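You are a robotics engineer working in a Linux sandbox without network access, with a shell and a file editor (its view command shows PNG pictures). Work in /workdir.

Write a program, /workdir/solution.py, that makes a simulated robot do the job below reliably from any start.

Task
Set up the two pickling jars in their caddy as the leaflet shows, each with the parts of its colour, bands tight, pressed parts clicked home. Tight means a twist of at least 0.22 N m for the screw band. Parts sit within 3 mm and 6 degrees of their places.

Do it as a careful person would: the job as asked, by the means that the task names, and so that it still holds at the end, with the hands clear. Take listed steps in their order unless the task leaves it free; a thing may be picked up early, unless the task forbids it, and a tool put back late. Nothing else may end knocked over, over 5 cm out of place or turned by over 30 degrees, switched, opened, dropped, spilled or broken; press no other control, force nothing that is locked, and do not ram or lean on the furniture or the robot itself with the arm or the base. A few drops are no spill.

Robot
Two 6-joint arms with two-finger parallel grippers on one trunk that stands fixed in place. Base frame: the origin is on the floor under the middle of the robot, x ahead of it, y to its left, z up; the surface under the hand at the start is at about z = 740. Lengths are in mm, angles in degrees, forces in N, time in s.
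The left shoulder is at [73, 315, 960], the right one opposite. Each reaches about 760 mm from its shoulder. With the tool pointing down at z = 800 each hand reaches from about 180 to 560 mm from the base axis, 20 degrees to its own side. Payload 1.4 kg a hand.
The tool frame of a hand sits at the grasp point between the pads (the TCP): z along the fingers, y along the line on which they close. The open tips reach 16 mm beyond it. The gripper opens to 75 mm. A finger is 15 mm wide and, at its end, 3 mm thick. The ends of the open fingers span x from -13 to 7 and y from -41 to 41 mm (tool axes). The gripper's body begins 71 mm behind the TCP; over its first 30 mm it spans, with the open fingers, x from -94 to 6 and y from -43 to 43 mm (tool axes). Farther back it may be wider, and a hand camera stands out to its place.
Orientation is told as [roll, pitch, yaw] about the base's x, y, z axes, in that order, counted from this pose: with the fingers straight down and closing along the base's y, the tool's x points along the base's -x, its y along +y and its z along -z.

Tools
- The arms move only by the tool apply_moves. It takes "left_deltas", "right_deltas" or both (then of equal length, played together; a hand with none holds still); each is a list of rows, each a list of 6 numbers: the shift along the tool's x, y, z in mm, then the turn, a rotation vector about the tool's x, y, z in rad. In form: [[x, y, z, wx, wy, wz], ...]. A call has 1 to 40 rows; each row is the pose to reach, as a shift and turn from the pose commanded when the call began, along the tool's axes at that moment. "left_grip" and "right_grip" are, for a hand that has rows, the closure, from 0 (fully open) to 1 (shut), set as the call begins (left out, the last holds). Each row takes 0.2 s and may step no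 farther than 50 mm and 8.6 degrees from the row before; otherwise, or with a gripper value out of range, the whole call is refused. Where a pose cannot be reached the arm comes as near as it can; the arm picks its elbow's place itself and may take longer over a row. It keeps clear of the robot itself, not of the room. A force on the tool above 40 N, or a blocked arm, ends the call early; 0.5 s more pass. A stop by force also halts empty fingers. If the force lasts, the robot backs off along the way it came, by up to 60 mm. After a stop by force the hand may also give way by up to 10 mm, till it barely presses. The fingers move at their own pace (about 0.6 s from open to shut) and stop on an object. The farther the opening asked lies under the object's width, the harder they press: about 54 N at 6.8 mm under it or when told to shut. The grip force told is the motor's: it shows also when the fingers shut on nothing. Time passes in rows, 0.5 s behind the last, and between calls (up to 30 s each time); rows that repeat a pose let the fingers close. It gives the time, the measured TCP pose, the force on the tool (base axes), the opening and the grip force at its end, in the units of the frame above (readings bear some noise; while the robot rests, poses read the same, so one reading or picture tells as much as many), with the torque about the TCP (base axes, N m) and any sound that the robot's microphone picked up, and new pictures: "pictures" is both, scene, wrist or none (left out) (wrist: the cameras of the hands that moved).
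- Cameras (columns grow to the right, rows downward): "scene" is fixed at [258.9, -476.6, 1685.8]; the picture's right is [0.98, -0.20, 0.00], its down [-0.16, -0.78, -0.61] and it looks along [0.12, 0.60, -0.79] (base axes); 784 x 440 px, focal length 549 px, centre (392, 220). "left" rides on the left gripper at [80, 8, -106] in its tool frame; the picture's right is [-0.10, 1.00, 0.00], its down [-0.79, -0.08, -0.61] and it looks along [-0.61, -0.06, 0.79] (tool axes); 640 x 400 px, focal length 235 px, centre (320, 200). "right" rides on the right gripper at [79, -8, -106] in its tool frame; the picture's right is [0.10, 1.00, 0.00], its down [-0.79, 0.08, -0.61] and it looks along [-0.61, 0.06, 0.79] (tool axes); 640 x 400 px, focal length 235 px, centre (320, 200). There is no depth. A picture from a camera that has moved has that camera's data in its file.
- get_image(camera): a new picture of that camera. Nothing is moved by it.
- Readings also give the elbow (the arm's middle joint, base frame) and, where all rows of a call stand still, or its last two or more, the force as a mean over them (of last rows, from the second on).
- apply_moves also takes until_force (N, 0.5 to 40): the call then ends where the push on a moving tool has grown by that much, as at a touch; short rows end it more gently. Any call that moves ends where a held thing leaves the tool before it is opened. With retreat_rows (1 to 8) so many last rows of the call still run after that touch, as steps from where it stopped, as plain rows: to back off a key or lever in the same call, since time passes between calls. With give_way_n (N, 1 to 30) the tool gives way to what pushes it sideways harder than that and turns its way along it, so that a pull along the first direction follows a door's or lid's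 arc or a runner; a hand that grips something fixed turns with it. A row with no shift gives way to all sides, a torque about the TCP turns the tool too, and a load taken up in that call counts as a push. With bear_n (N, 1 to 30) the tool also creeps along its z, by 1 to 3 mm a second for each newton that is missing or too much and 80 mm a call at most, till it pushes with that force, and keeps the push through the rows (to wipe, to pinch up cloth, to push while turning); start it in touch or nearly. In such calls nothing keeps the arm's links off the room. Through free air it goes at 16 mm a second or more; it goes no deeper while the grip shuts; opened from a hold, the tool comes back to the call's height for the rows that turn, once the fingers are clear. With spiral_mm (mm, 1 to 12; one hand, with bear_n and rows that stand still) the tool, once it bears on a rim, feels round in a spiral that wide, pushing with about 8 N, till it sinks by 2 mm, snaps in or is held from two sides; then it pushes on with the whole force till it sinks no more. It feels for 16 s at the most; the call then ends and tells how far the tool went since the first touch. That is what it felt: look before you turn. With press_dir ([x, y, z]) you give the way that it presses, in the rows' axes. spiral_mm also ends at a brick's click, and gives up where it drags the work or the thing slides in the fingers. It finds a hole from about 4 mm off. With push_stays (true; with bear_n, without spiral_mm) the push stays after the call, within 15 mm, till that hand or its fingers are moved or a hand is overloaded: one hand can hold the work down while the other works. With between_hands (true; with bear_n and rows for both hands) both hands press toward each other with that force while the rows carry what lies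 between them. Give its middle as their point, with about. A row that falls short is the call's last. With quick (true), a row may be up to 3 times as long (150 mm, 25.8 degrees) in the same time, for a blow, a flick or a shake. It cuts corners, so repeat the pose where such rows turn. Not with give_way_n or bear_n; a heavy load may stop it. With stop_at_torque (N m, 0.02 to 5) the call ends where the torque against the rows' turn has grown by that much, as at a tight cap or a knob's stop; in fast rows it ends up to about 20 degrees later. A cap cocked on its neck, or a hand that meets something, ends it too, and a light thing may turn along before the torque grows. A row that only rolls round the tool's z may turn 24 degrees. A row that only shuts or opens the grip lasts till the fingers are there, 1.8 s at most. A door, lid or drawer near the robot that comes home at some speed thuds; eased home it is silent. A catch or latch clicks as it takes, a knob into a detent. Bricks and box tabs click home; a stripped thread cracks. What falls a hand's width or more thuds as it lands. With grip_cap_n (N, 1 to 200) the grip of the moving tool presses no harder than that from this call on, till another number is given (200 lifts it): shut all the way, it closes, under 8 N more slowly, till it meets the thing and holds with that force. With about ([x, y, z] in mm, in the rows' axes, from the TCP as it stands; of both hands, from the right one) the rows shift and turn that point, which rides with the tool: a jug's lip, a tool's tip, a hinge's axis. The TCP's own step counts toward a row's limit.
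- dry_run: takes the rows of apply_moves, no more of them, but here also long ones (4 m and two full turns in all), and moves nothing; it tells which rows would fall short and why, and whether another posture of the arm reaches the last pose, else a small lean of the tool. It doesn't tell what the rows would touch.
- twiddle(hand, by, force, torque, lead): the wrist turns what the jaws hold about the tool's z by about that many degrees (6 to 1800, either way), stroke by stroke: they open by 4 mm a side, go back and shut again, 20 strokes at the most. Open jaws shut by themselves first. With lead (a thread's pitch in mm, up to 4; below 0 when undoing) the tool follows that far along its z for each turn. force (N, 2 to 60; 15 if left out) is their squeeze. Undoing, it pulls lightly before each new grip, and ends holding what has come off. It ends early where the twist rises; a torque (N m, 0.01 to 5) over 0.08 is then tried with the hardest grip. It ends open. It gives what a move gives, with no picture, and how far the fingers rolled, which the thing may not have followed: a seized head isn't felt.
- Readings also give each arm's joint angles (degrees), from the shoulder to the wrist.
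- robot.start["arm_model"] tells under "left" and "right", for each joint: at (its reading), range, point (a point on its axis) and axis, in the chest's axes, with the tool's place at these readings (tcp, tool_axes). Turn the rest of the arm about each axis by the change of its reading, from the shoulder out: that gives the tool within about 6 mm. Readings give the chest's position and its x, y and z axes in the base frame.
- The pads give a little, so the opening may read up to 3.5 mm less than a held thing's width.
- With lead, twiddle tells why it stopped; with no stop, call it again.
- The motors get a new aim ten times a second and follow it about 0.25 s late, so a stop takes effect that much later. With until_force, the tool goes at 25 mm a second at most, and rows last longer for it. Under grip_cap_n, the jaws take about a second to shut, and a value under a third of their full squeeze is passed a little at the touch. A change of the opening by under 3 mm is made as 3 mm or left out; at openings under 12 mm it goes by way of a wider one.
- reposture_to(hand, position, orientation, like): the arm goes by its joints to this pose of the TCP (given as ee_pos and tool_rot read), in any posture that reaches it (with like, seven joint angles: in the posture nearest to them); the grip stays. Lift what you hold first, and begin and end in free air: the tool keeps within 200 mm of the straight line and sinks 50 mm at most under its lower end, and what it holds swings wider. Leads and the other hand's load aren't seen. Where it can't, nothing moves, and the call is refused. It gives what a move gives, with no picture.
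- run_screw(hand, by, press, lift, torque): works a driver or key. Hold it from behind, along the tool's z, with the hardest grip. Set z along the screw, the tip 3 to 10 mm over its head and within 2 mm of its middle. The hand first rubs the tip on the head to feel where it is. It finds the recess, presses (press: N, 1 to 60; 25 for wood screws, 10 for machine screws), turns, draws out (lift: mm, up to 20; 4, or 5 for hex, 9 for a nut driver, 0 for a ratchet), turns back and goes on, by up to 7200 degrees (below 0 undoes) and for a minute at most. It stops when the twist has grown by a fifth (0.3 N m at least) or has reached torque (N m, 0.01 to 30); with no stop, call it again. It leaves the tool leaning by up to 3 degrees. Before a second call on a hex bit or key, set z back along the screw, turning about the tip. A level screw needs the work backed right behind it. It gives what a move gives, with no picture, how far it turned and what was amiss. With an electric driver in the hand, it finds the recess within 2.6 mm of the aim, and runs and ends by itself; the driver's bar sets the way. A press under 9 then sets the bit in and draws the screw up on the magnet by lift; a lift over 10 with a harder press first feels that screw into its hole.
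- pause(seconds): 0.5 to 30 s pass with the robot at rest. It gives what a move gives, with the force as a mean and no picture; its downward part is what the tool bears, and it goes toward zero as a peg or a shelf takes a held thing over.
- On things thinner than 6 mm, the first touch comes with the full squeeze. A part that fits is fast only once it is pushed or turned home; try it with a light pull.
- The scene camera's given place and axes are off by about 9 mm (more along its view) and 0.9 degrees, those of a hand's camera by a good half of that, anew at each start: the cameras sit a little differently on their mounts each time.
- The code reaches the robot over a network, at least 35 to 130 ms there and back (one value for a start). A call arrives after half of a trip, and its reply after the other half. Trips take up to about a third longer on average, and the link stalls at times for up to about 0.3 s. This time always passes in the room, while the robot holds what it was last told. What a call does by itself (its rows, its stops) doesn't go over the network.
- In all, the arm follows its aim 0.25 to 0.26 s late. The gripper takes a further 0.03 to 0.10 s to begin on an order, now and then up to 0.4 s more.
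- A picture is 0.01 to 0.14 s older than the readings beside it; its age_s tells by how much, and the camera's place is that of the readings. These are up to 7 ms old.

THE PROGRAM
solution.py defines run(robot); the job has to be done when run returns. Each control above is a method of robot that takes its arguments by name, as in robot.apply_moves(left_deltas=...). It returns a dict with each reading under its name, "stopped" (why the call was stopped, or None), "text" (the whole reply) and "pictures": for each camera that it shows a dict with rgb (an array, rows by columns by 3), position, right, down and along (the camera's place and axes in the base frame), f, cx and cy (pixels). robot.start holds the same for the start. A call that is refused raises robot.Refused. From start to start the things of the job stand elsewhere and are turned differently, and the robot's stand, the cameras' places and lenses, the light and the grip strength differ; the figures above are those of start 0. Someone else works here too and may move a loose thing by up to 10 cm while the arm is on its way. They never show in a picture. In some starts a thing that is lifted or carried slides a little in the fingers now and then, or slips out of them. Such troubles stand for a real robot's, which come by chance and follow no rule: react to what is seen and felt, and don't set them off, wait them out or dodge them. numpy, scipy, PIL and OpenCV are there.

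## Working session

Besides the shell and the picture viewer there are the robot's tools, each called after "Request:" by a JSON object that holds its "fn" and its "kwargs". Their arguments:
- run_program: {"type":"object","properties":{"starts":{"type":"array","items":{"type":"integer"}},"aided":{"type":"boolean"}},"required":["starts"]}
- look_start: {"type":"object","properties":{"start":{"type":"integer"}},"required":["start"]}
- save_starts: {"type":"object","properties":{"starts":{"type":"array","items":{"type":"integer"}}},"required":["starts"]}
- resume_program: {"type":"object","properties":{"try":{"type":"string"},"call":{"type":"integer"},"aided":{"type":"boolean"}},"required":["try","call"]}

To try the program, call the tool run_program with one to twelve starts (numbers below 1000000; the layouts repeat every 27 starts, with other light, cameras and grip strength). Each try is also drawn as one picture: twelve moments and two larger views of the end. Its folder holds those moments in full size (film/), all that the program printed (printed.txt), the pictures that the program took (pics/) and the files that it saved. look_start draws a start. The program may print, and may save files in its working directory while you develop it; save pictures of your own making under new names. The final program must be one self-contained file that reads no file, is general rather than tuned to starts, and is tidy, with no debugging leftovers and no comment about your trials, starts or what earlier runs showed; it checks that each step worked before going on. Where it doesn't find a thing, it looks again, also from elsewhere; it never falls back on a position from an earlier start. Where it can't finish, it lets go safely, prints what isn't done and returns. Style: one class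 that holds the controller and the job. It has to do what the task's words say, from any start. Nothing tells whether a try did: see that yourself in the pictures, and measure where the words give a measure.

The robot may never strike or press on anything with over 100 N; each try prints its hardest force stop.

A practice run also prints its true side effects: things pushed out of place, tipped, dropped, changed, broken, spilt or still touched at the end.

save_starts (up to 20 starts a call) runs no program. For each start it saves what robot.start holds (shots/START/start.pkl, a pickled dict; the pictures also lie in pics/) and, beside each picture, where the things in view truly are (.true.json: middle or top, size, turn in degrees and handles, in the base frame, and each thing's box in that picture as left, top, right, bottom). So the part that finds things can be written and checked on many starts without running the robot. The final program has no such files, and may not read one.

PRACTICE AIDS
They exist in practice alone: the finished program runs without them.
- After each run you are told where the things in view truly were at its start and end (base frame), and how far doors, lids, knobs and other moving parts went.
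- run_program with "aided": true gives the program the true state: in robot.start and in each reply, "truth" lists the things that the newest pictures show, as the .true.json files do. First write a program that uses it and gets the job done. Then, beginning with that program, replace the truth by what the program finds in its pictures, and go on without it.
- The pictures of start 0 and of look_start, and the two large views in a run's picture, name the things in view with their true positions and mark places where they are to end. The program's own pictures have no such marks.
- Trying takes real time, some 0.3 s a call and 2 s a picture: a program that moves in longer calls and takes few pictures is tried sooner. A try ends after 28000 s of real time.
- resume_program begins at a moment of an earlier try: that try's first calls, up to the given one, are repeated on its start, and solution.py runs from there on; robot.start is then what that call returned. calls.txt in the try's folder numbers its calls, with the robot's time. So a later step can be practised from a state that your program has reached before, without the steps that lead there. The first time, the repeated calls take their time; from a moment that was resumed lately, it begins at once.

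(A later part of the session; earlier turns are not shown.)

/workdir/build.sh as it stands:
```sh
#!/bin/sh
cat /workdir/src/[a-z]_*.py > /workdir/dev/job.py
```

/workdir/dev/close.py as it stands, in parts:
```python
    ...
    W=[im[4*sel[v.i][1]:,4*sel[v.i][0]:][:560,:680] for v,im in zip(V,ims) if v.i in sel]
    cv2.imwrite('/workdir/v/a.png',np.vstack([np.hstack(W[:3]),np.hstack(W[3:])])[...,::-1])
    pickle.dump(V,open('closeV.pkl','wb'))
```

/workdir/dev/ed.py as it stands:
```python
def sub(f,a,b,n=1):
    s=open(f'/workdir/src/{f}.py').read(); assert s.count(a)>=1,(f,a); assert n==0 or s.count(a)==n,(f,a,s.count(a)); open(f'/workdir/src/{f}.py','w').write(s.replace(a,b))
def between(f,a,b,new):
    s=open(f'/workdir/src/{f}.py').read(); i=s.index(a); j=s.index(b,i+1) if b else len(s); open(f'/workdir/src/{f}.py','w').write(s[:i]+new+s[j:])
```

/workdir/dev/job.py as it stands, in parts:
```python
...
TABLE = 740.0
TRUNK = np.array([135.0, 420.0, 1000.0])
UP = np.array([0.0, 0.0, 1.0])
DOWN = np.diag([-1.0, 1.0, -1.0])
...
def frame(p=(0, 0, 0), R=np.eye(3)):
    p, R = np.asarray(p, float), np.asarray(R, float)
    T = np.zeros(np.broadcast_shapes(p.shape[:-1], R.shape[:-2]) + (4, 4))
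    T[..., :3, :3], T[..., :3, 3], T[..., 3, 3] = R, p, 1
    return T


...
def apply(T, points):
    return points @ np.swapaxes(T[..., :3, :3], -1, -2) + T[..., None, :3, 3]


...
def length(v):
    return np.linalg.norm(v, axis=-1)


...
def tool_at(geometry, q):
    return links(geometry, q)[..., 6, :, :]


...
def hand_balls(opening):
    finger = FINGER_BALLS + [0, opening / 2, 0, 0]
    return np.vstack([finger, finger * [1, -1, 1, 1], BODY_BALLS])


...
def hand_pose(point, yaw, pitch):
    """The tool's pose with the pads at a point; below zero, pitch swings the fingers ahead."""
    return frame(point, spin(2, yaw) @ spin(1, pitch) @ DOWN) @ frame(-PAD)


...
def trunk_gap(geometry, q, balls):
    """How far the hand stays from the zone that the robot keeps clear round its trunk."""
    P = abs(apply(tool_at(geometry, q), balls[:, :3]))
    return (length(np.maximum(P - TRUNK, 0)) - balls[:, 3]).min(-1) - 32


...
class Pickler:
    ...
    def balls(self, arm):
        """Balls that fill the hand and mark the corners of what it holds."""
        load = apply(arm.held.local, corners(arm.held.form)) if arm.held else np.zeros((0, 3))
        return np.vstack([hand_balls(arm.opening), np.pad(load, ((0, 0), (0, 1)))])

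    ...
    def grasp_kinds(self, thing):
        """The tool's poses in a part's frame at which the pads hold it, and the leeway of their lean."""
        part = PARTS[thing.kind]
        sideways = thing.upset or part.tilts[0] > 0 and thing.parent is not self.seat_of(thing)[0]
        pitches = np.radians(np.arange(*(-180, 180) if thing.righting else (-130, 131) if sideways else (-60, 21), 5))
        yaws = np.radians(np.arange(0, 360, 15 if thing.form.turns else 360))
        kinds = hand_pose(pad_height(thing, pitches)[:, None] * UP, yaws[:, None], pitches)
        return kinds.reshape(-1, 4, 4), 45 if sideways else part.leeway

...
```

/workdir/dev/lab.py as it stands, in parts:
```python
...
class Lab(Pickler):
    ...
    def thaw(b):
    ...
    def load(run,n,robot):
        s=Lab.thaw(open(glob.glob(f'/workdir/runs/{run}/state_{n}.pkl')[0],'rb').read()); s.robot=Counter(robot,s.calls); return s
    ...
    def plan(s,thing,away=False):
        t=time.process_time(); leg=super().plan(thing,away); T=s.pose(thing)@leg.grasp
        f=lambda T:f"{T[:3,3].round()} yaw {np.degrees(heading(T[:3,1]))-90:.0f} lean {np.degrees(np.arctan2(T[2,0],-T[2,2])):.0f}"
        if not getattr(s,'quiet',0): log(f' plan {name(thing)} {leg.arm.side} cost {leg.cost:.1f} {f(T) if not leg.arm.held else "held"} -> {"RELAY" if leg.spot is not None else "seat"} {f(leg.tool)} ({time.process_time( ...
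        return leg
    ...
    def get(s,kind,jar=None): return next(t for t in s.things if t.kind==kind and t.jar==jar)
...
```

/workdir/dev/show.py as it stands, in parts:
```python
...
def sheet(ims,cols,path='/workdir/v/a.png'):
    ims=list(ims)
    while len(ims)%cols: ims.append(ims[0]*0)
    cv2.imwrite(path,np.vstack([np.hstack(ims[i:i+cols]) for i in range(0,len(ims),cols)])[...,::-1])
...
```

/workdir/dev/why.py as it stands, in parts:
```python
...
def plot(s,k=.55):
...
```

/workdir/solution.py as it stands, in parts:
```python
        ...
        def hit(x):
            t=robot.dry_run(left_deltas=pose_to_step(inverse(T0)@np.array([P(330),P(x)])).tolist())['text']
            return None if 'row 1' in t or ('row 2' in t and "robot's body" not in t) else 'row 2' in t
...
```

Request:
{"fn": "resume_program", "kwargs": {"try": "043_start118", "call": 206}}

```text
start 118: the program ran to its end; ended at 440 s after 999 calls; force stops 0; side effects: none; picture: runs/045_start118/film.png
truly, at the start (base frame, mm): jar caddy middle [367.0, 165.0, 757.0], turned 84.0 degrees; cabbage jar middle [229.0, 442.0, 791.0], turned -147.0 degrees; pickle weight middle [191.0, 309.0, 754.0], turned 48.0 degrees; purple jar lid middle [351.0, 398.0, 749.0], turned -153.0 degrees; float bell middle [505.0, 359.0, 755.0], turned 67.0 degrees; carrot jar middle [335.0, -317.0, 791.0], turned -144.0 degrees; pickle weight middle [322.0, -98.0, 754.0], turned 99.0 degrees; orange jar lid middle [254.0, -225.0, 749.0], turned 95.0 degrees; float bell middle [233.0, 113.0, 755.0], turned 49.0 degrees; wooden tamper middle [250.0, 204.0, 803.0], turned -87.0 degrees; screw band middle [561.0, 478.0, 747.0], turned -68.0 degrees; purple grommet middle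 [254.0, 260.0, 748.0], turned 164.0 degrees; purple airlock middle [404.0, 590.0, 756.0], turned -113.0 degrees; purple dust cap middle [353.0, 508.0, 747.0], turned -161.0 degrees; screw band middle [522.0, 50.0, 747.0], turned 129.0 degrees; orange grommet middle [229.0, -125.0, 748.0], turned 91.0 degrees
truly, at the end (base frame, mm): jar caddy middle [367.0, 165.0, 757.0], turned 84.0 degrees; cabbage jar middle [359.0, 98.0, 801.0], turned 84.0 degrees; pickle weight middle [191.0, 309.0, 754.0], turned 48.0 degrees; purple jar lid middle [351.0, 398.0, 749.0], turned -153.0 degrees; float bell middle [505.0, 359.0, 755.0], turned 67.0 degrees; carrot jar middle [374.0, 232.0, 801.0], turned 84.0 degrees; pickle weight middle [359.0, 98.0, 837.0], turned 107.0 degrees; orange jar lid middle [254.0, -225.0, 749.0], turned 95.0 degrees; float bell middle [233.0, 113.0, 755.0], turned 49.0 degrees; wooden tamper middle [250.0, 204.0, 803.0], turned -87.0 degrees; screw band middle [561.0, 478.0, 747.0], turned -68.0 degrees; purple grommet middle [254.0, 260.0, 748.0], turned 164.0 degrees; purple airlock middle [404.0, 590.0, 756.0], turned -113.0 degrees; purple dust cap middle [353.0, 508.0, 747.0], turned -161.0 degrees; screw band middle [522.0, 50.0, 747.0], turned 129.0 degrees; orange grommet middle [229.0, -125.0, 748.0], turned 91.0 degrees
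```

View /workdir/runs/043_start118/film.png

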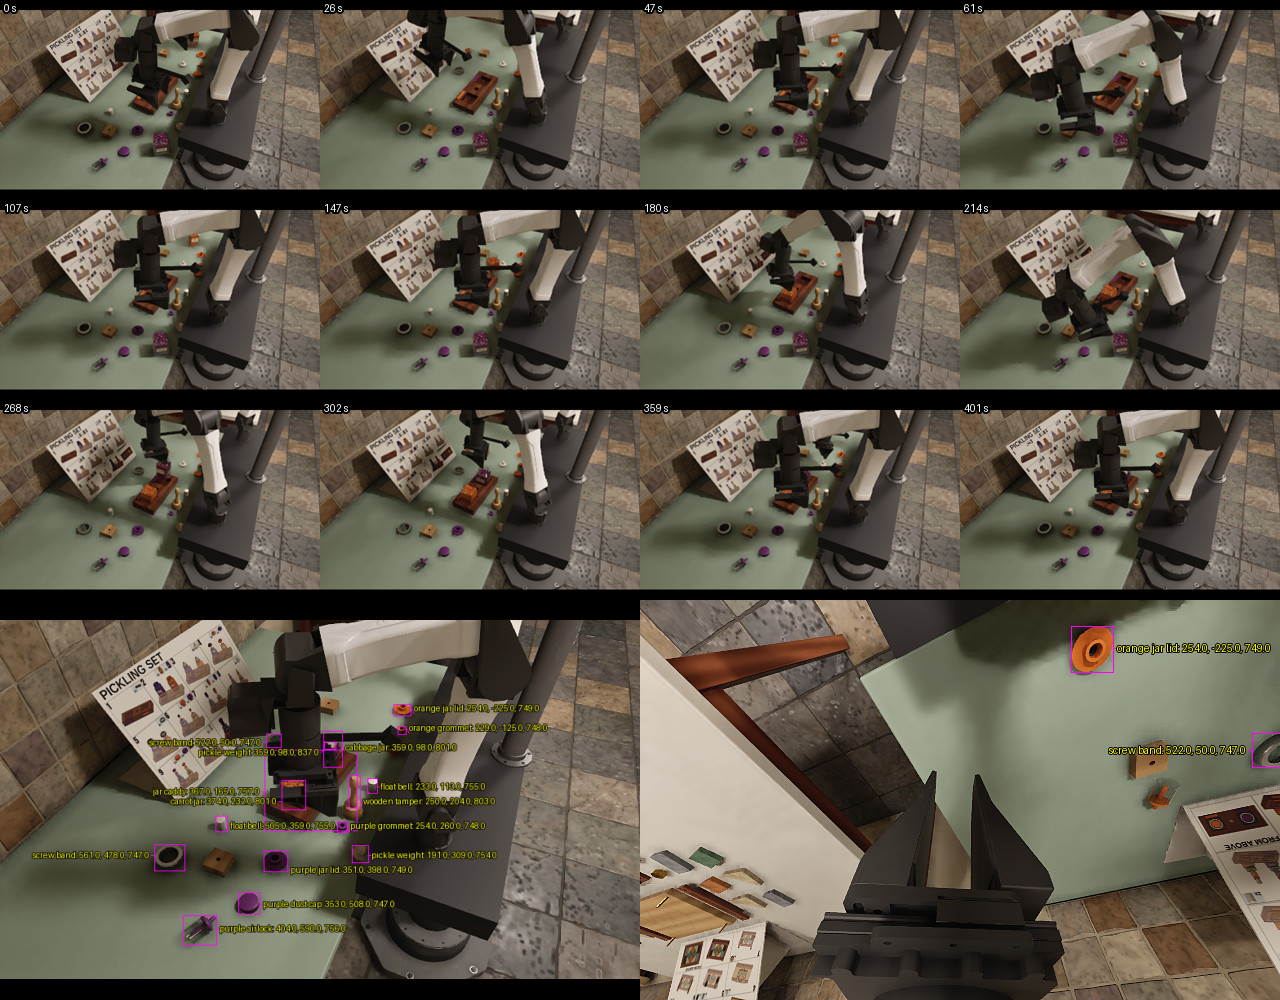

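```bash
cd /workdir/dev; cat > t2.py <<'E'
from show import *
import pickle
from scipy.optimize import least_squares
geo,op,D=pickle.load(open('/workdir/runs/045_start118/trunk.pkl','rb')); print(len(D),D[:,5].sum(),op)
T=hand_pose(np.c_[D[:,4],D[:,2],D[:,3]],np.radians(D[:,0]),np.radians(D[:,1])); B=hand_balls(op); hit=D[:,5]>0
P=apply(T,B[:,:3])
def gaps(p,use):
    X,Y,Z0,Z1=p[:4]; d=np.stack([P[...,0]-X,abs(P[...,1])-Y,np.maximum(Z0-P[...,2],P[...,2]-Z1)],-1)
    return (length(np.maximum(d,0))+np.minimum(d.max(-1),0)-B[:,3]-p[4])[:,use]
n=len(B)
for label,use in (('all',np.arange(n)),('nocam',np.arange(n-3)),('body only',np.arange(38,n-3))):
    def res(p): g=gaps(p,use).min(1); return np.where(hit,g,np.minimum(g,0))
    best=min((least_squares(res,[135,420,z0,z1,20],loss='soft_l1',f_scale=3) for z0 in (700,820,860) for z1 in (880,920,1000)),key=lambda r:r.cost)
    r=res(best.x); print(label,best.x.round(1),'rms',r[hit].std().round(1),np.percentile(r[hit],[0,5,50,95,100]).round(1),'nohit min',r[~hit].min().round(1))
    if label=='all':
        g=gaps(best.x,use)
        for i in np.argsort(-abs(r))[:15]: print(D[i].round(),r[i].round(),B[g[i].argmin()],P[i,g[i].argmin()].round())
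E
python t2.py
```

```text
170 131.0 60.1
all [127.1 413.8 802.9 853.1  37.1] rms 13.7 [-39.3 -21.1  -0.3  23.6  62.1] nohit min -3.8
[-34. -33. 210. 920. 252.   1.] 62.0 [  87.    0. -115.   25.] [135. 289. 977.]
[-37. -37. 161. 920. 243.   1.] 52.0 [  87.    0. -115.   25.] [127. 248. 967.]
[-32.  -5. 329. 760. 205.   1.] -39.0 [  87.    0. -115.   25.] [121. 381. 876.]
[-116.   14.  308.  920.  200.    1.] 36.0 [ -6.   -31.55  13.     2.  ] [170. 319. 915.]
[ 48. -25. 289. 920. 186.   1.] 30.0 [ 4.   31.55 14.    2.  ] [161. 309. 913.]
[-24.   1. 219. 760. 191.   1.] -30.0 [  87.    0. -115.   25.] [112. 253. 886.]
[ 11.   2.  68. 760. 178.   1.] -28.0 [  87.    0. -115.   25.] [ 96.  52. 887.]
[ 37.  -9. 167. 780. 208.   1.] -26.0 [  87.    0. -115.   25.] [124. 104. 889.]
[ 76.  -8. 439. 920. 114.   1.] 26.0 [  4.   -31.55  14.     2.  ] [144. 427. 914.]
[ 16.  -8. 401. 780. 197.   1.] -25.0 [  87.    0. -115.   25.] [ 97. 372. 890.]
[-68. -13. 280. 920. 176.   1.] 25.0 [  4.   -31.55  14.     2.  ] [146. 272. 914.]
[ 37.   8. 337. 920. 156.   1.] 24.0 [ 4.   31.55 14.    2.  ] [133. 359. 916.]
[123.  14. 345. 920. 165.   1.] 23.0 [-6.   31.55 13.    2.  ] [137. 331. 915.]
[-28.   6.  40. 760. 188.   1.] -23.0 [  87.    0. -115.   25.] [122.  76. 892.]
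[ 46.  23. 278. 920. 150.   1.] 22.0 [-6.   31.55 13.    2.  ] [129. 302. 914.]
nocam [110.2 404.3 811.8 856.3  55.6] rms 14.7 [-24.1  -6.6  -0.1  34.1  76.9] nohit min -11.9
body only [ 69.8 381.8 828.4 881.8 106.1] rms 17.5 [-47.1 -22.8   0.9  35.7  54.9] nohit min -24.2
```

```bash
cd /workdir/dev; cat >> t2.py <<'E'
import matplotlib; matplotlib.use('Agg'); import matplotlib.pyplot as plt
fig,ax=plt.subplots(2,3,figsize=(18,11))
for k,(lab,use) in enumerate((('fingers',np.arange(38)),('body',np.arange(38,n-3)),('camera',np.arange(n-3,n)))):
    for i in range(len(D)):
        j=use[(P[i,use,0]-B[use,3]).argmin()]; p=P[i,j]
        c='r' if abs(p[1]-315)<70 else 'g' if p[1]>385 else 'b'
        ax[0,k].plot(p[0]-B[j,3],p[2],c+('o' if hit[i] else 'x')); ax[1,k].plot(p[0]-B[j,3],p[1],('r' if p[2]>930 else 'g' if p[2]>820 else 'b')+('o' if hit[i] else 'x'))
    ax[0,k].set_title(lab); [a.grid() for a in ax[:,k]]
plt.tight_layout(); plt.savefig('/workdir/v/a.png',dpi=80)
E
python t2.py >/dev/null 2>/tmp/err; tail -2 /tmp/err
```

```text
    ^^^^^^^^^^^^^^^^^
ModuleNotFoundError: No module named 'matplotlib'
```

```bash
cd /workdir/dev; sed -i '/^import matplotlib/,$d' t2.py; cat >> t2.py <<'E'
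ims=[]
for row in (2,1):
  for k,(lab,use) in enumerate((('fingers',np.arange(38)),('body',np.arange(38,n-3)),('camera',np.arange(n-3,n)))):
    im=np.full((520,520,3),255,np.uint8); f=(lambda x,v:(int((x-30)*2),int((1170-v)*1.15))) if row==2 else (lambda x,v:(int((x-30)*2),int((600-v)*.7)))
    for x in range(50,290,25): cv2.line(im,f(x,2000),f(x,-500),(220,220,220)); cv2.putText(im,str(x),(f(x,0)[0],510),0,.35,(0,0,0))
    for v in range(-100,1200,50): cv2.line(im,f(0,v),f(400,v),(220,220,220)); cv2.putText(im,str(v),f(30,v),0,.35,(0,0,0))
    for i in range(len(D)):
        j=use[(P[i,use,0]-B[use,3]).argmin()]; p=P[i,j]
        c=((255,0,0) if abs(p[1]-315)<70 else (0,160,0) if p[1]>385 else (0,0,255)) if row==2 else ((255,0,0) if p[2]>930 else (0,160,0) if p[2]>820 else (0,0,255))
        cv2.circle(im,f(p[0]-B[j,3],p[row]),3,c,-1 if hit[i] else 1)
    cv2.putText(im,lab,(400,20),0,.6,(0,0,0)); ims.append(im)
sheet(ims,3)
E
python t2.py >/dev/null
```

```text
(no output)
```

View /workdir/v/a.png

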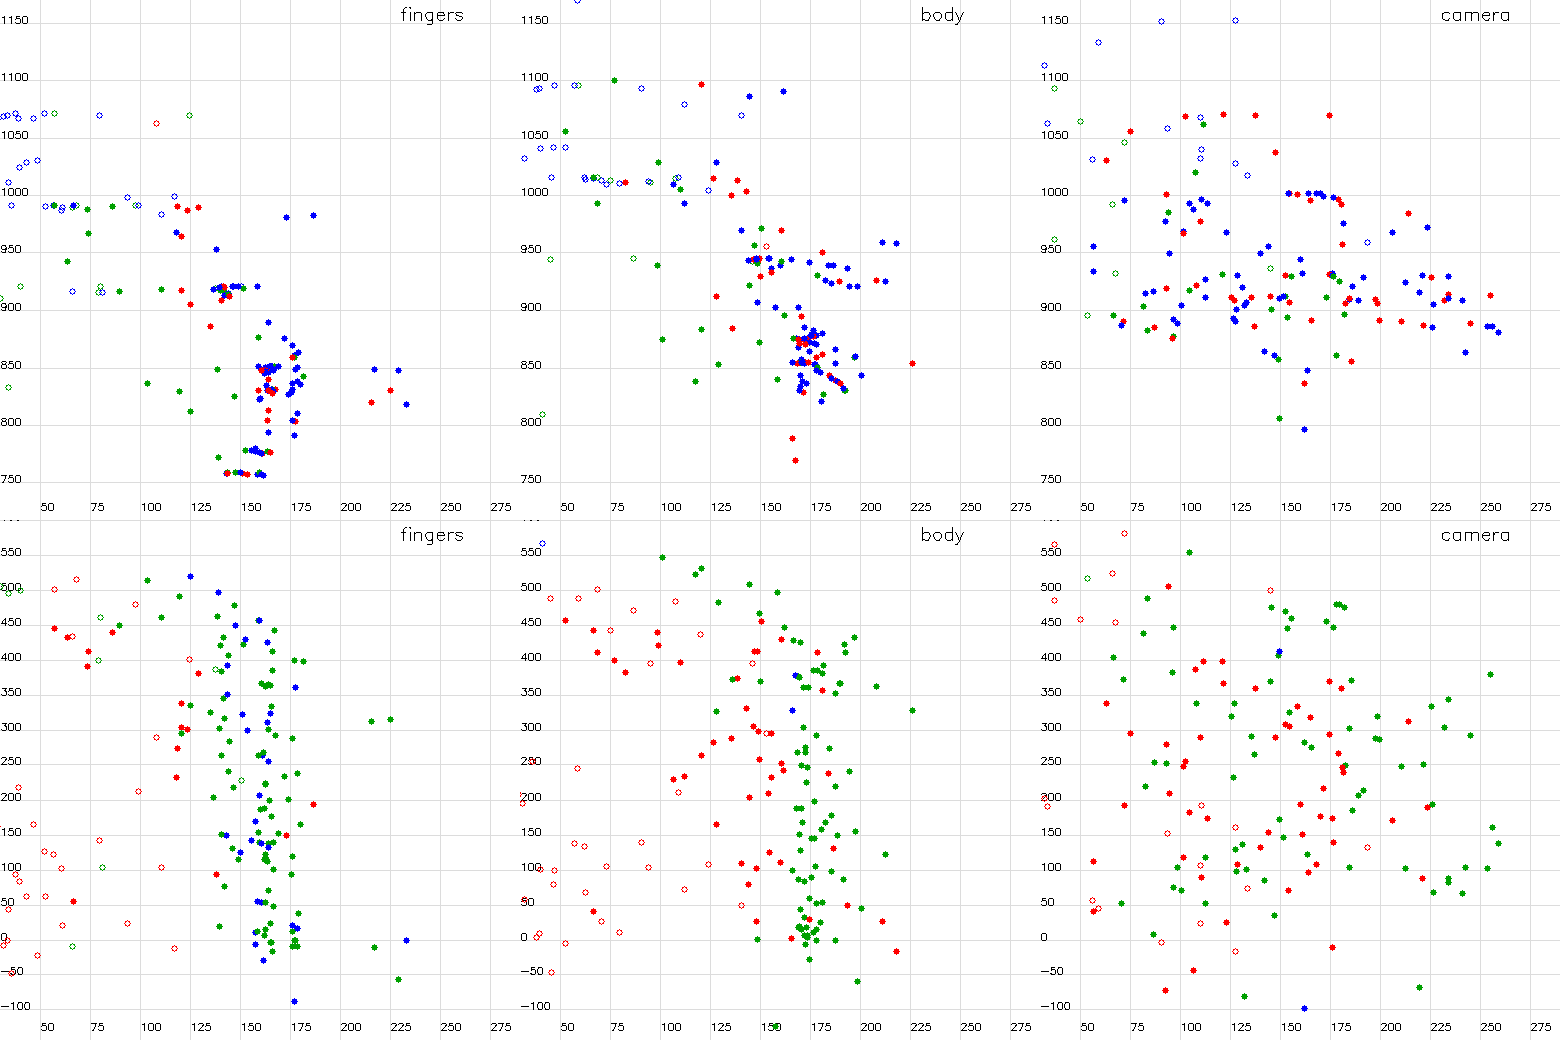

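```bash
cd /workdir/dev; sed -i '/^def gaps/,$d' t2.py; cat >> t2.py <<'E'
n=len(B); cam=np.arange(n)>=n-3; print(geo.points)
def gaps(p):
    X,Y,Z0,Z1,m,mc,cx,R,top=p; d=np.stack([P[...,0]-X,abs(P[...,1])-Y,np.maximum(Z0-P[...,2],P[...,2]-Z1)],-1)
    plate=length(np.maximum(d,0))+np.minimum(d.max(-1),0)-np.where(cam,mc,m)
    post=length(np.stack([P[...,0]-cx,abs(P[...,1])-315,P[...,2]-np.clip(P[...,2],Z1,top)],-1))-R
    return np.minimum(plate,post)-B[:,3]
def res(p): g=gaps(p).min(1); return np.where(hit,g,np.minimum(g,0))
best=min((least_squares(res,[135,420,z0,z1,m,mc,73,50,1050],loss='soft_l1',f_scale=3) for z0 in (790,820) for z1 in (840,860) for m in (20,35) for mc in (0,30)),key=lambda r:r.cost)
r=res(best.x); print(best.x.round(1),'rms',r[hit].std().round(1),np.percentile(r[hit],[0,5,50,95,100]).round(1),'nohit min',r[~hit].min().round(1))
g=gaps(best.x)
for i in np.argsort(-abs(r))[:22]: print(D[i].round(),r[i].round(),B[g[i].argmin()],P[i,g[i].argmin()].round())
E
python t2.py
```

```text
170 131.0 60.1
[[  60.  300.  919.]
 [  80.  300.  960.]
 [  80.  300. 1224.]
 [ 325.  300. 1284.]
 [ 325.  300. 1210.]
 [ 325.  300. 1210.]]
[  78.4  386.  1104.5  579.1  277.4  269.7   91.1   32.9  982.2] rms 7.5 [-19.6  -9.1   0.3  10.5  55.9] nohit min -3.3
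[ 21. -10.  17. 920. 102.   1.] 56.0 [ 4.   31.55 14.    2.  ] [ 87.  45. 914.]
[126.  41. 253. 780. 265.   1.] -20.0 [ -44.    0. -122.   38.] [195. 349. 851.]
[-37. -37. 161. 920. 243.   1.] 19.0 [  87.    0. -115.   25.] [127. 248. 967.]
[ 37.   8. 337. 920. 156.   1.] 18.0 [  87.    0. -115.   25.] [ 100.  296. 1055.]
[ 95.  46. 259. 760. 225.   1.] -17.0 [ -44.    0. -166.   42.] [212. 415. 849.]
[ 97.  37. 213. 760. 226.   1.] -16.0 [ -44.    0. -122.   38.] [213. 326. 838.]
[-116.   35.  373.  850.  262.    1.] 15.0 [-88.   -34.05 -62.     6.  ] [182. 287. 859.]
[-116.   14.  308.  920.  200.    1.] 14.0 [ -7.   -43.05 -62.    14.  ] [151. 307. 987.]
[-88.  47. 244. 780. 216.   1.] -13.0 [ -44.    0. -122.   38.] [220. 119. 838.]
[-68. -13. 280. 920. 176.   1.] 12.0 [ -7.   -43.05 -62.    14.  ] [133. 274. 990.]
[ 27.  37. 367. 760. 167.   1.] 11.0 [-10.  29. -86.  18.] [210. 423. 831.]
[-34.  37. 471. 760. 174.   1.] 10.0 [-10. -29. -86.  18.] [211. 411. 830.]
[123.  14. 345. 920. 165.   1.] -10.0 [ -7.    43.05 -62.    14.  ] [116. 341. 987.]
[ 83. -27. 471. 850. 150.   1.] -10.0 [  87.    0. -115.   25.] [133. 337. 921.]
[-56.  25. 437. 780. 196.   1.] -9.0 [ -7.   -43.05 -62.    14.  ] [180. 383. 842.]
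[-88.  23. 175. 760. 216.   1.] -9.0 [-10. -29. -86.  18.] [188. 128. 844.]
[ 83. -22. 407. 920. 133.   1.] -9.0 [  87.    0. -115.   25.] [ 118.  279. 1001.]
[ 36. -41. -11. 760. 306.   1.] 8.0 [  55.    0. -135.   18.] [196. -92. 833.]
[-71.  28. 352. 780. 206.   1.] -8.0 [ -7.   -43.05 -62.    14.  ] [178. 301. 840.]
[-74. -28. -10. 780. 225.   1.] -8.0 [ -7.   -43.05 -62.    14.  ] [176.   6. 845.]
[ 85.  46. 420. 780. 199.   1.] 8.0 [-10.  29. -86.  18.] [177. 496. 840.]
[130. -20. 434. 780. 228.   1.] 7.0 [ -7.    43.05 -62.    14.  ] [207. 392. 849.]
```

```bash
cd /workdir/dev; sed -i '/^best=/,$d' t2.py; cat >> t2.py <<'E'
lo=[100,350,760,800,10,0,40,20,950]; hi=[160,470,850,900,45,45,100,90,1200]
best=min((least_squares(res,[135,420,z0,z1,m,mc,73,50,1050],bounds=(lo,hi),loss='soft_l1',f_scale=3) for z0 in (790,820) for z1 in (840,860) for m in (20,35) for mc in (5,30)),key=lambda r:r.cost)
r=res(best.x); print(best.x.round(1),'rms',r[hit].std().round(1),np.percentile(r[hit],[0,5,50,95,100]).round(1),'nohit min',r[~hit].min().round(1))
for p in (best.x,[135,420,790,850,32,32,70,62,1100],[135,420,790,865,32,32,70,62,1100]):
    r=res(p); g=gaps(p); print(p,np.percentile(r[hit],[0,5,25,50,75,95,100]).round(1))
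    for i in np.argsort(-r)[:8]: print('  ',D[i].round(),r[i].round(),B[g[i].argmin()],P[i,g[i].argmin()].round())
E
python t2.py
```

```text
170 131.0 60.1
[[  60.  300.  919.]
 [  80.  300.  960.]
 [  80.  300. 1224.]
 [ 325.  300. 1284.]
 [ 325.  300. 1210.]
 [ 325.  300. 1210.]]
[151.2 426.6 800.2 851.1  13.8   0.7  90.1  33.1 982.4] rms 6.9 [-13.2  -5.5  -0.4  13.4  47.3] nohit min -2.8
[151.17 426.61 800.22 851.1   13.85   0.71  90.08  33.14 982.38] [-13.2  -5.5  -1.9  -0.4   1.7  13.4  47.3]
   [ 21. -10.  17. 920. 102.   1.] 47.0 [ 4.   31.55 14.    2.  ] [ 87.  45. 914.]
   [-37. -37. 161. 920. 243.   1.] 19.0 [  87.    0. -115.   25.] [127. 248. 967.]
   [ 37.   8. 337. 920. 156.   1.] 18.0 [  87.    0. -115.   25.] [ 100.  296. 1055.]
   [-118.  -28.   59.  760.  235.    1.] 16.0 [-75.   -35.05 -55.     7.  ] [188.  45. 851.]
   [-116.   14.  308.  920.  200.    1.] 14.0 [ -7.   -43.05 -62.    14.  ] [151. 307. 987.]
   [-116.  -25.   29.  760.  236.    1.] 14.0 [-88.   -34.05 -62.     6.  ] [183.  -0. 861.]
   [-104.    0.  314.  780.  239.    1.] 14.0 [-88.   -34.05 -62.     6.  ] [185. 238. 851.]
   [112. -23. 364. 760. 234.   1.] 13.0 [-88.    34.05 -62.     6.  ] [183. 400. 859.]
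[135, 420, 790, 850, 32, 32, 70, 62, 1100] [-58.  -21.6  -8.1  -4.2  -1.2   9.8  30.2]
   [ 21. -10.  17. 920. 102.   1.] 30.0 [ 4.   31.55 14.    2.  ] [ 87.  45. 914.]
   [-118.  -28.   59.  760.  235.    1.] 14.0 [-88.   -34.05 -62.     6.  ] [185.  38. 864.]
   [-104.    0.  314.  780.  239.    1.] 12.0 [-88.   -34.05 -62.     6.  ] [185. 238. 851.]
   [-116.  -25.   29.  760.  236.    1.] 11.0 [-88.   -34.05 -62.     6.  ] [183.  -0. 861.]
   [112. -23. 364. 760. 234.   1.] 11.0 [-88.    34.05 -62.     6.  ] [183. 400. 859.]
   [-110.    1.   71.  780.  246.    1.] 11.0 [-88.   -34.05 -62.     6.  ] [184.  -0. 849.]
   [-116.   35.  373.  850.  262.    1.] 10.0 [-88.   -34.05 -62.     6.  ] [182. 287. 859.]
   [-103.   -8.   28.  760.  236.    1.] 10.0 [-78. -29. -86.  18.] [193. -27. 864.]
[135, 420, 790, 865, 32, 32, 70, 62, 1100] [-58.  -30.8 -10.4  -6.6  -2.4   7.9  15.2]
   [ 21. -10.  17. 920. 102.   1.] 15.0 [ 4.   31.55 14.    2.  ] [ 87.  45. 914.]
   [-118.  -28.   59.  760.  235.    1.] 12.0 [-88.   -34.05 -62.     6.  ] [185.  38. 864.]
   [112. -23. 364. 760. 234.   1.] 10.0 [-88.    34.05 -62.     6.  ] [183. 400. 859.]
   [-116.  -25.   29.  760.  236.    1.] 10.0 [-88.   -34.05 -62.     6.  ] [183.  -0. 861.]
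   [-101.  -26.  112.  760.  228.    1.] 9.0 [-35.   -40.05 -60.    12.  ] [188. 119. 837.]
   [-111.  -38.    1.  760.  222.    1.] 9.0 [-75.   -35.05 -55.     7.  ] [183.  -3. 856.]
   [-103.   -8.   28.  760.  236.    1.] 8.0 [-78. -29. -86.  18.] [193. -27. 864.]
   [-104.    0.  314.  780.  239.    1.] 8.0 [-78. -29. -86.  18.] [192. 246. 875.]
```

```bash
cd /workdir/dev; grep -n TRUNK ../src/*.py; cat > e1.py <<'E'
from ed import *
sub('a_head','''TRUNK = np.array([135.0, 420.0, 1000.0])
''','''# The robot's plate and the shoulders on it, as boxes of lower and upper corner.
TRUNK = np.array([[[-200, -420, 790], [135, 420, 875]], [[-200, -380, 0], [100, 380, 1000]]])
''')
sub('d_hand','''    P = abs(apply(tool_at(geometry, q), balls[:, :3]))
    return (length(np.maximum(P - TRUNK, 0)) - balls[:, 3]).min(-1) - 32
''','''    P = apply(tool_at(geometry, q), balls[:, :3])
    return (np.minimum(*(length(P - np.clip(P, *box)) for box in TRUNK)) - balls[:, 3]).min(-1) - 32
''')
sub('g_plan','''else (-60, 21), 5))''','''else (-60, 46), 5))''')
E
python e1.py; ../build.sh; cat > t1.py <<'E'
from lab import *
import lab; lab.log=print
c=Lab.thaw(open('/workdir/runs/043_start118/state_173.pkl','rb').read()); t=c.get('weight','orange'); P=t.local.copy()
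for dx in (0,-6,-12,-20):
    t.local=frame((dx,0,0))@P; c.plan(t)
E
python t1.py
```

```text
../src/a_head.py:21:TRUNK = np.array([135.0, 420.0, 1000.0])
../src/d_hand.py:58:    return (length(np.maximum(P - TRUNK, 0)) - balls[:, 3]).min(-1) - 32
 plan o.weight left cost 42.3 [193. 315. 773.] yaw 55 lean 20 -> seat [374. 239. 856.] yaw 84 lean 20 (4.7s)
 plan o.weight left cost 71.1 [189. 314. 773.] yaw 0 lean 35 -> RELAY [258. 524. 773.] yaw -246 lean 35 (4.7s)
 plan o.weight left cost inf [170. 314. 768.] yaw 0 lean -60 -> seat [369. 243. 852.] yaw -51 lean -60 (0.5s)
 plan o.weight left cost inf [162. 314. 768.] yaw 0 lean -60 -> seat [369. 243. 852.] yaw -51 lean -60 (0.5s)
```

```bash
cd /workdir/runs/043_start107; awk '/== o.bell/{f=1} f{print}' log.txt | grep -v "glide\|settle" | cut -c1-240 | head -70
```

```text
== o.bell at call 951 t 1605.4 real 51256
 plan o.bell right cost 9.2 [ 718. -215.  780.] yaw 70 lean -25 -> seat [ 558. -270.  927.] yaw 12 lean -25 (3.3s)
   look 954: o.bell(77,1.00,0.74)
   look 960: o.bell(90,0.86,0.70)
MISHAP [968] o.bell: the fingers missed it ['pick', 'g', 'close_on']
  recover [968-972]  F [ 3.4  0.9 -0.5] Mz -0.03 w 10.1
== o.bell at call 972 t 1638.9 real 51283
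  inspect [ 723. -212.  755.]
   look 975: p.airlock(119,0.47,0.78) o.bell!(39,1.00,0.12)
  inspect [ 723. -212.  755.]
   look 977: o.airlock(173,0.78,0.69) o.bell!(38,1.00,0.15)
  inspect [ 723. -212.  740.]
   look 979:
  inspect [ 723. -212.  740.]
   look 981:
  inspect [ 723. -212.  740.]
   look 983:
  inspect [ 278. -899.  740.]
   look 986:
  inspect [ 478. -899.  740.]
   look 988:
  inspect [ 678. -899.  740.]
   look 990:
  inspect [ 278. -679.  740.]
   look 992:
  inspect [ 478. -679.  740.]
   look 994:
  inspect [ 678. -679.  740.]
   look 996:
  inspect [ 278. -459.  740.]
   look 998:
  inspect [ 478. -459.  740.]
   look 1000:
  inspect [ 678. -459.  740.]
   look 1002:
  inspect [ 278. -239.  740.]
   look 1004:
  inspect [ 478. -239.  740.]
   look 1006:
  inspect [ 678. -239.  740.]
   look 1010: p.lid!(29,0.63,0.19) p.grommet!(19,0.90,0.29) FOUND o.bell [ 738. -200.  770.]
  inspect [ 738. -200.  755.]
   look 1014:
  inspect [ 738. -200.  755.]
   look 1016: o.airlock(187,0.75,0.72)
IDENTIFIED [1016] o.bell [ 738. -200.  755.] tilt 180.0 yaw 21.0
 plan o.bell left cost inf [ 737. -196.  761.] yaw 0 lean -0 -> seat [ 563. -270.  895.] yaw -48 lean -180 (0.3s)
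 drag o.bell [ 738. -200.  755.] right 69.3 [-28.  11.  -0.] z [ 0.66 -0.26 -0.71] x [ 0.19  0.97 -0.18]
   look 1021: o.bell(90,0.70,0.65)
   look 1026: o.bell(103,0.63,0.60)
   look 1035: o.bell!(68,0.69,0.23)
  drag [1016-1035]  F [ 1.6  0.5 -0.5] Mz -0.01 w 29.9
== o.bell at call 1035 t 1805.5 real 51407
  inspect [ 710. -187.  755.]
   look 1039: o.band(27,0.66,0.84) o.airlock(257,0.50,0.79)
  inspect [ 710. -187.  755.]
   look 1041:
IDENTIFIED [1041] o.bell [ 709. -187.  755.] tilt 180.0 yaw 35.0
 plan o.bell left cost inf [ 708. -183.  761.] yaw 0 lean -0 -> seat [ 563. -270.  895.] yaw -48 lean -180 (0.3s)
 drag o.bell [ 709. -187.  755.] right 16.3 [-27. -13.  -0.] z [ 0.58  0.27 -0.77] x [ 0.02 -0.95 -0.32]
   look 1045: o.bell(92,1.00,0.63)
   look 1050: o.bell(104,0.96,0.58)
   look 1059: o.bell(93,0.99,0.60)
  drag [1041-1059]  F [ 0.1  0.1 -0.4] Mz 0.0 w 29.9
== o.bell at call 1059 t 1853.0 real 51447
  inspect [ 685. -192.  755.]
   look 1062:
  inspect [ 685. -192.  755.]
   look 1065:
IDENTIFIED [1065] o.bell [ 684. -191.  755.] tilt 180.0 yaw 38.0
```

```bash
cd /workdir/runs/043_start107; awk '/== o.bell/{f=1} f{print}' log.txt | head -20 | cut -c1-200;  awk '/IDENTIFIED .1065/{f=1} f{print}' log.txt | grep -v "glide\|settle" | cut -c1-240; cd /workdir/dev; python zoom.py o.bell 45 043_start107:954 960 975 1014 1016 1021
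```

```text
== o.bell at call 951 t 1605.4 real 51256
 plan o.bell right cost 9.2 [ 718. -215.  780.] yaw 70 lean -25 -> seat [ 558. -270.  927.] yaw 12 lean -25 (3.3s)
   look 954: o.bell(77,1.00,0.74)
    glide 955 miss [-0.87  4.68 -1.92] 0.6 F [-3.5 -0.1 -0.6]
    glide 956 miss [-0.42  4.56 -3.5 ] 0.6 F [3.  1.6 0.2]
    glide 957 miss [0.02 3.59 0.49] 0.4 F [-1.3  0.8  0.6]
    glide 958 miss [0.26 3.8  0.78] 0.4 F [ 3.7  0.6 -1.1]
  settle [954-958] 3 10  F [ 3.7  0.6 -1.1] Mz 0.03 w 37.4
    glide 959 miss [-0.14  2.89  1.99] 0.2 F [-1.2  0.2 -0.2]
   look 960: o.bell(90,0.86,0.70)
    glide 961 miss [1.2  3.1  3.67] 0.6 F [ 0.4  0.  -0.1]
    glide 962 miss [-0.83  2.79 -1.81] 0.4 F [ 0.9 -0.1  0.6]
    glide 963 miss [-1.15  2.72 -5.41] 0.4 F [ 2.   0.7 -0.5]
    glide 964 miss [-1.68  2.27 -5.87] 0.5 F [ 0.2 -0.5 -0.1]
    glide 965 miss [-2.85  1.99 -6.15] 0.8 F [-2.3 -0.3 -0.8]
    glide 966 miss [-0.94  1.67 -3.33] 0.2 F [ 4.1  1.4 -1. ]
  settle [960-966] 1.0 0.9 6  F [ 4.1  1.4 -1. ] Mz 0.0 w 37.4
MISHAP [968] o.bell: the fingers missed it ['pick', 'g', 'close_on']
    glide 972 miss [-0.05 -0.27 -6.6 ] 0.4 F [ 3.4  0.9 -0.5]
  recover [968-972]  F [ 3.4  0.9 -0.5] Mz -0.03 w 10.1
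IDENTIFIED [1065] o.bell [ 684. -191.  755.] tilt 180.0 yaw 38.0
 plan o.bell left cost inf [ 683. -187.  761.] yaw 0 lean -0 -> seat [ 563. -270.  895.] yaw -48 lean -180 (6.8s)
MISHAP [1065] o.bell: there is no way to take it there []
== o.bell at call 1065 t 1875.7 real 51470
  inspect [ 684. -191.  755.]
   look 1068:
  inspect [ 684. -191.  755.]
   look 1071:
IDENTIFIED [1071] o.bell [ 685. -189.  751.] tilt 90.0 yaw 65.0
 plan o.bell left cost inf [ 687. -176.  760.] yaw 65 lean -40 -> seat [ 558. -265.  914.] yaw -48 lean -130 (0.1s)
 drag o.bell [ 685. -189.  751.] right 72.9 [-17. -25.  -0.] z [ 0.47  0.33 -0.82] x [-0.07 -0.91 -0.41]
   look 1075: o.bell(99,0.93,0.37)
   look 1077: o.bell!(111,0.90,0.34)
MISHAP [1077] o.bell: it isn't seen where it was ['g', 'drag', 'sight']
  recover [1077-1081]  F [-2.4 -0.1 -0.5] Mz -0.02 w 10.1
== o.bell at call 1081 t 1923.5 real 51504
  inspect [ 687. -188.  751.]
   look 1083: o.bell!(39,1.00,0.14)
  inspect [ 687. -188.  751.]
   look 1085:
  inspect [ 686. -188.  751.]
   look 1087: o.bell!(39,1.00,0.19)
  inspect [ 686. -188.  751.]
   look 1089:
IDENTIFIED [1089] o.bell [ 685. -191.  755.] tilt 180.0 yaw 37.0
 plan o.bell left cost inf [ 684. -186.  761.] yaw 0 lean -0 -> seat [ 563. -270.  895.] yaw -48 lean -180 (6.8s)
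MISHAP [1089] o.bell: there is no way to take it there []
== end at call 1090 t 1972.4 real 51545
cpu 214.452146065
```

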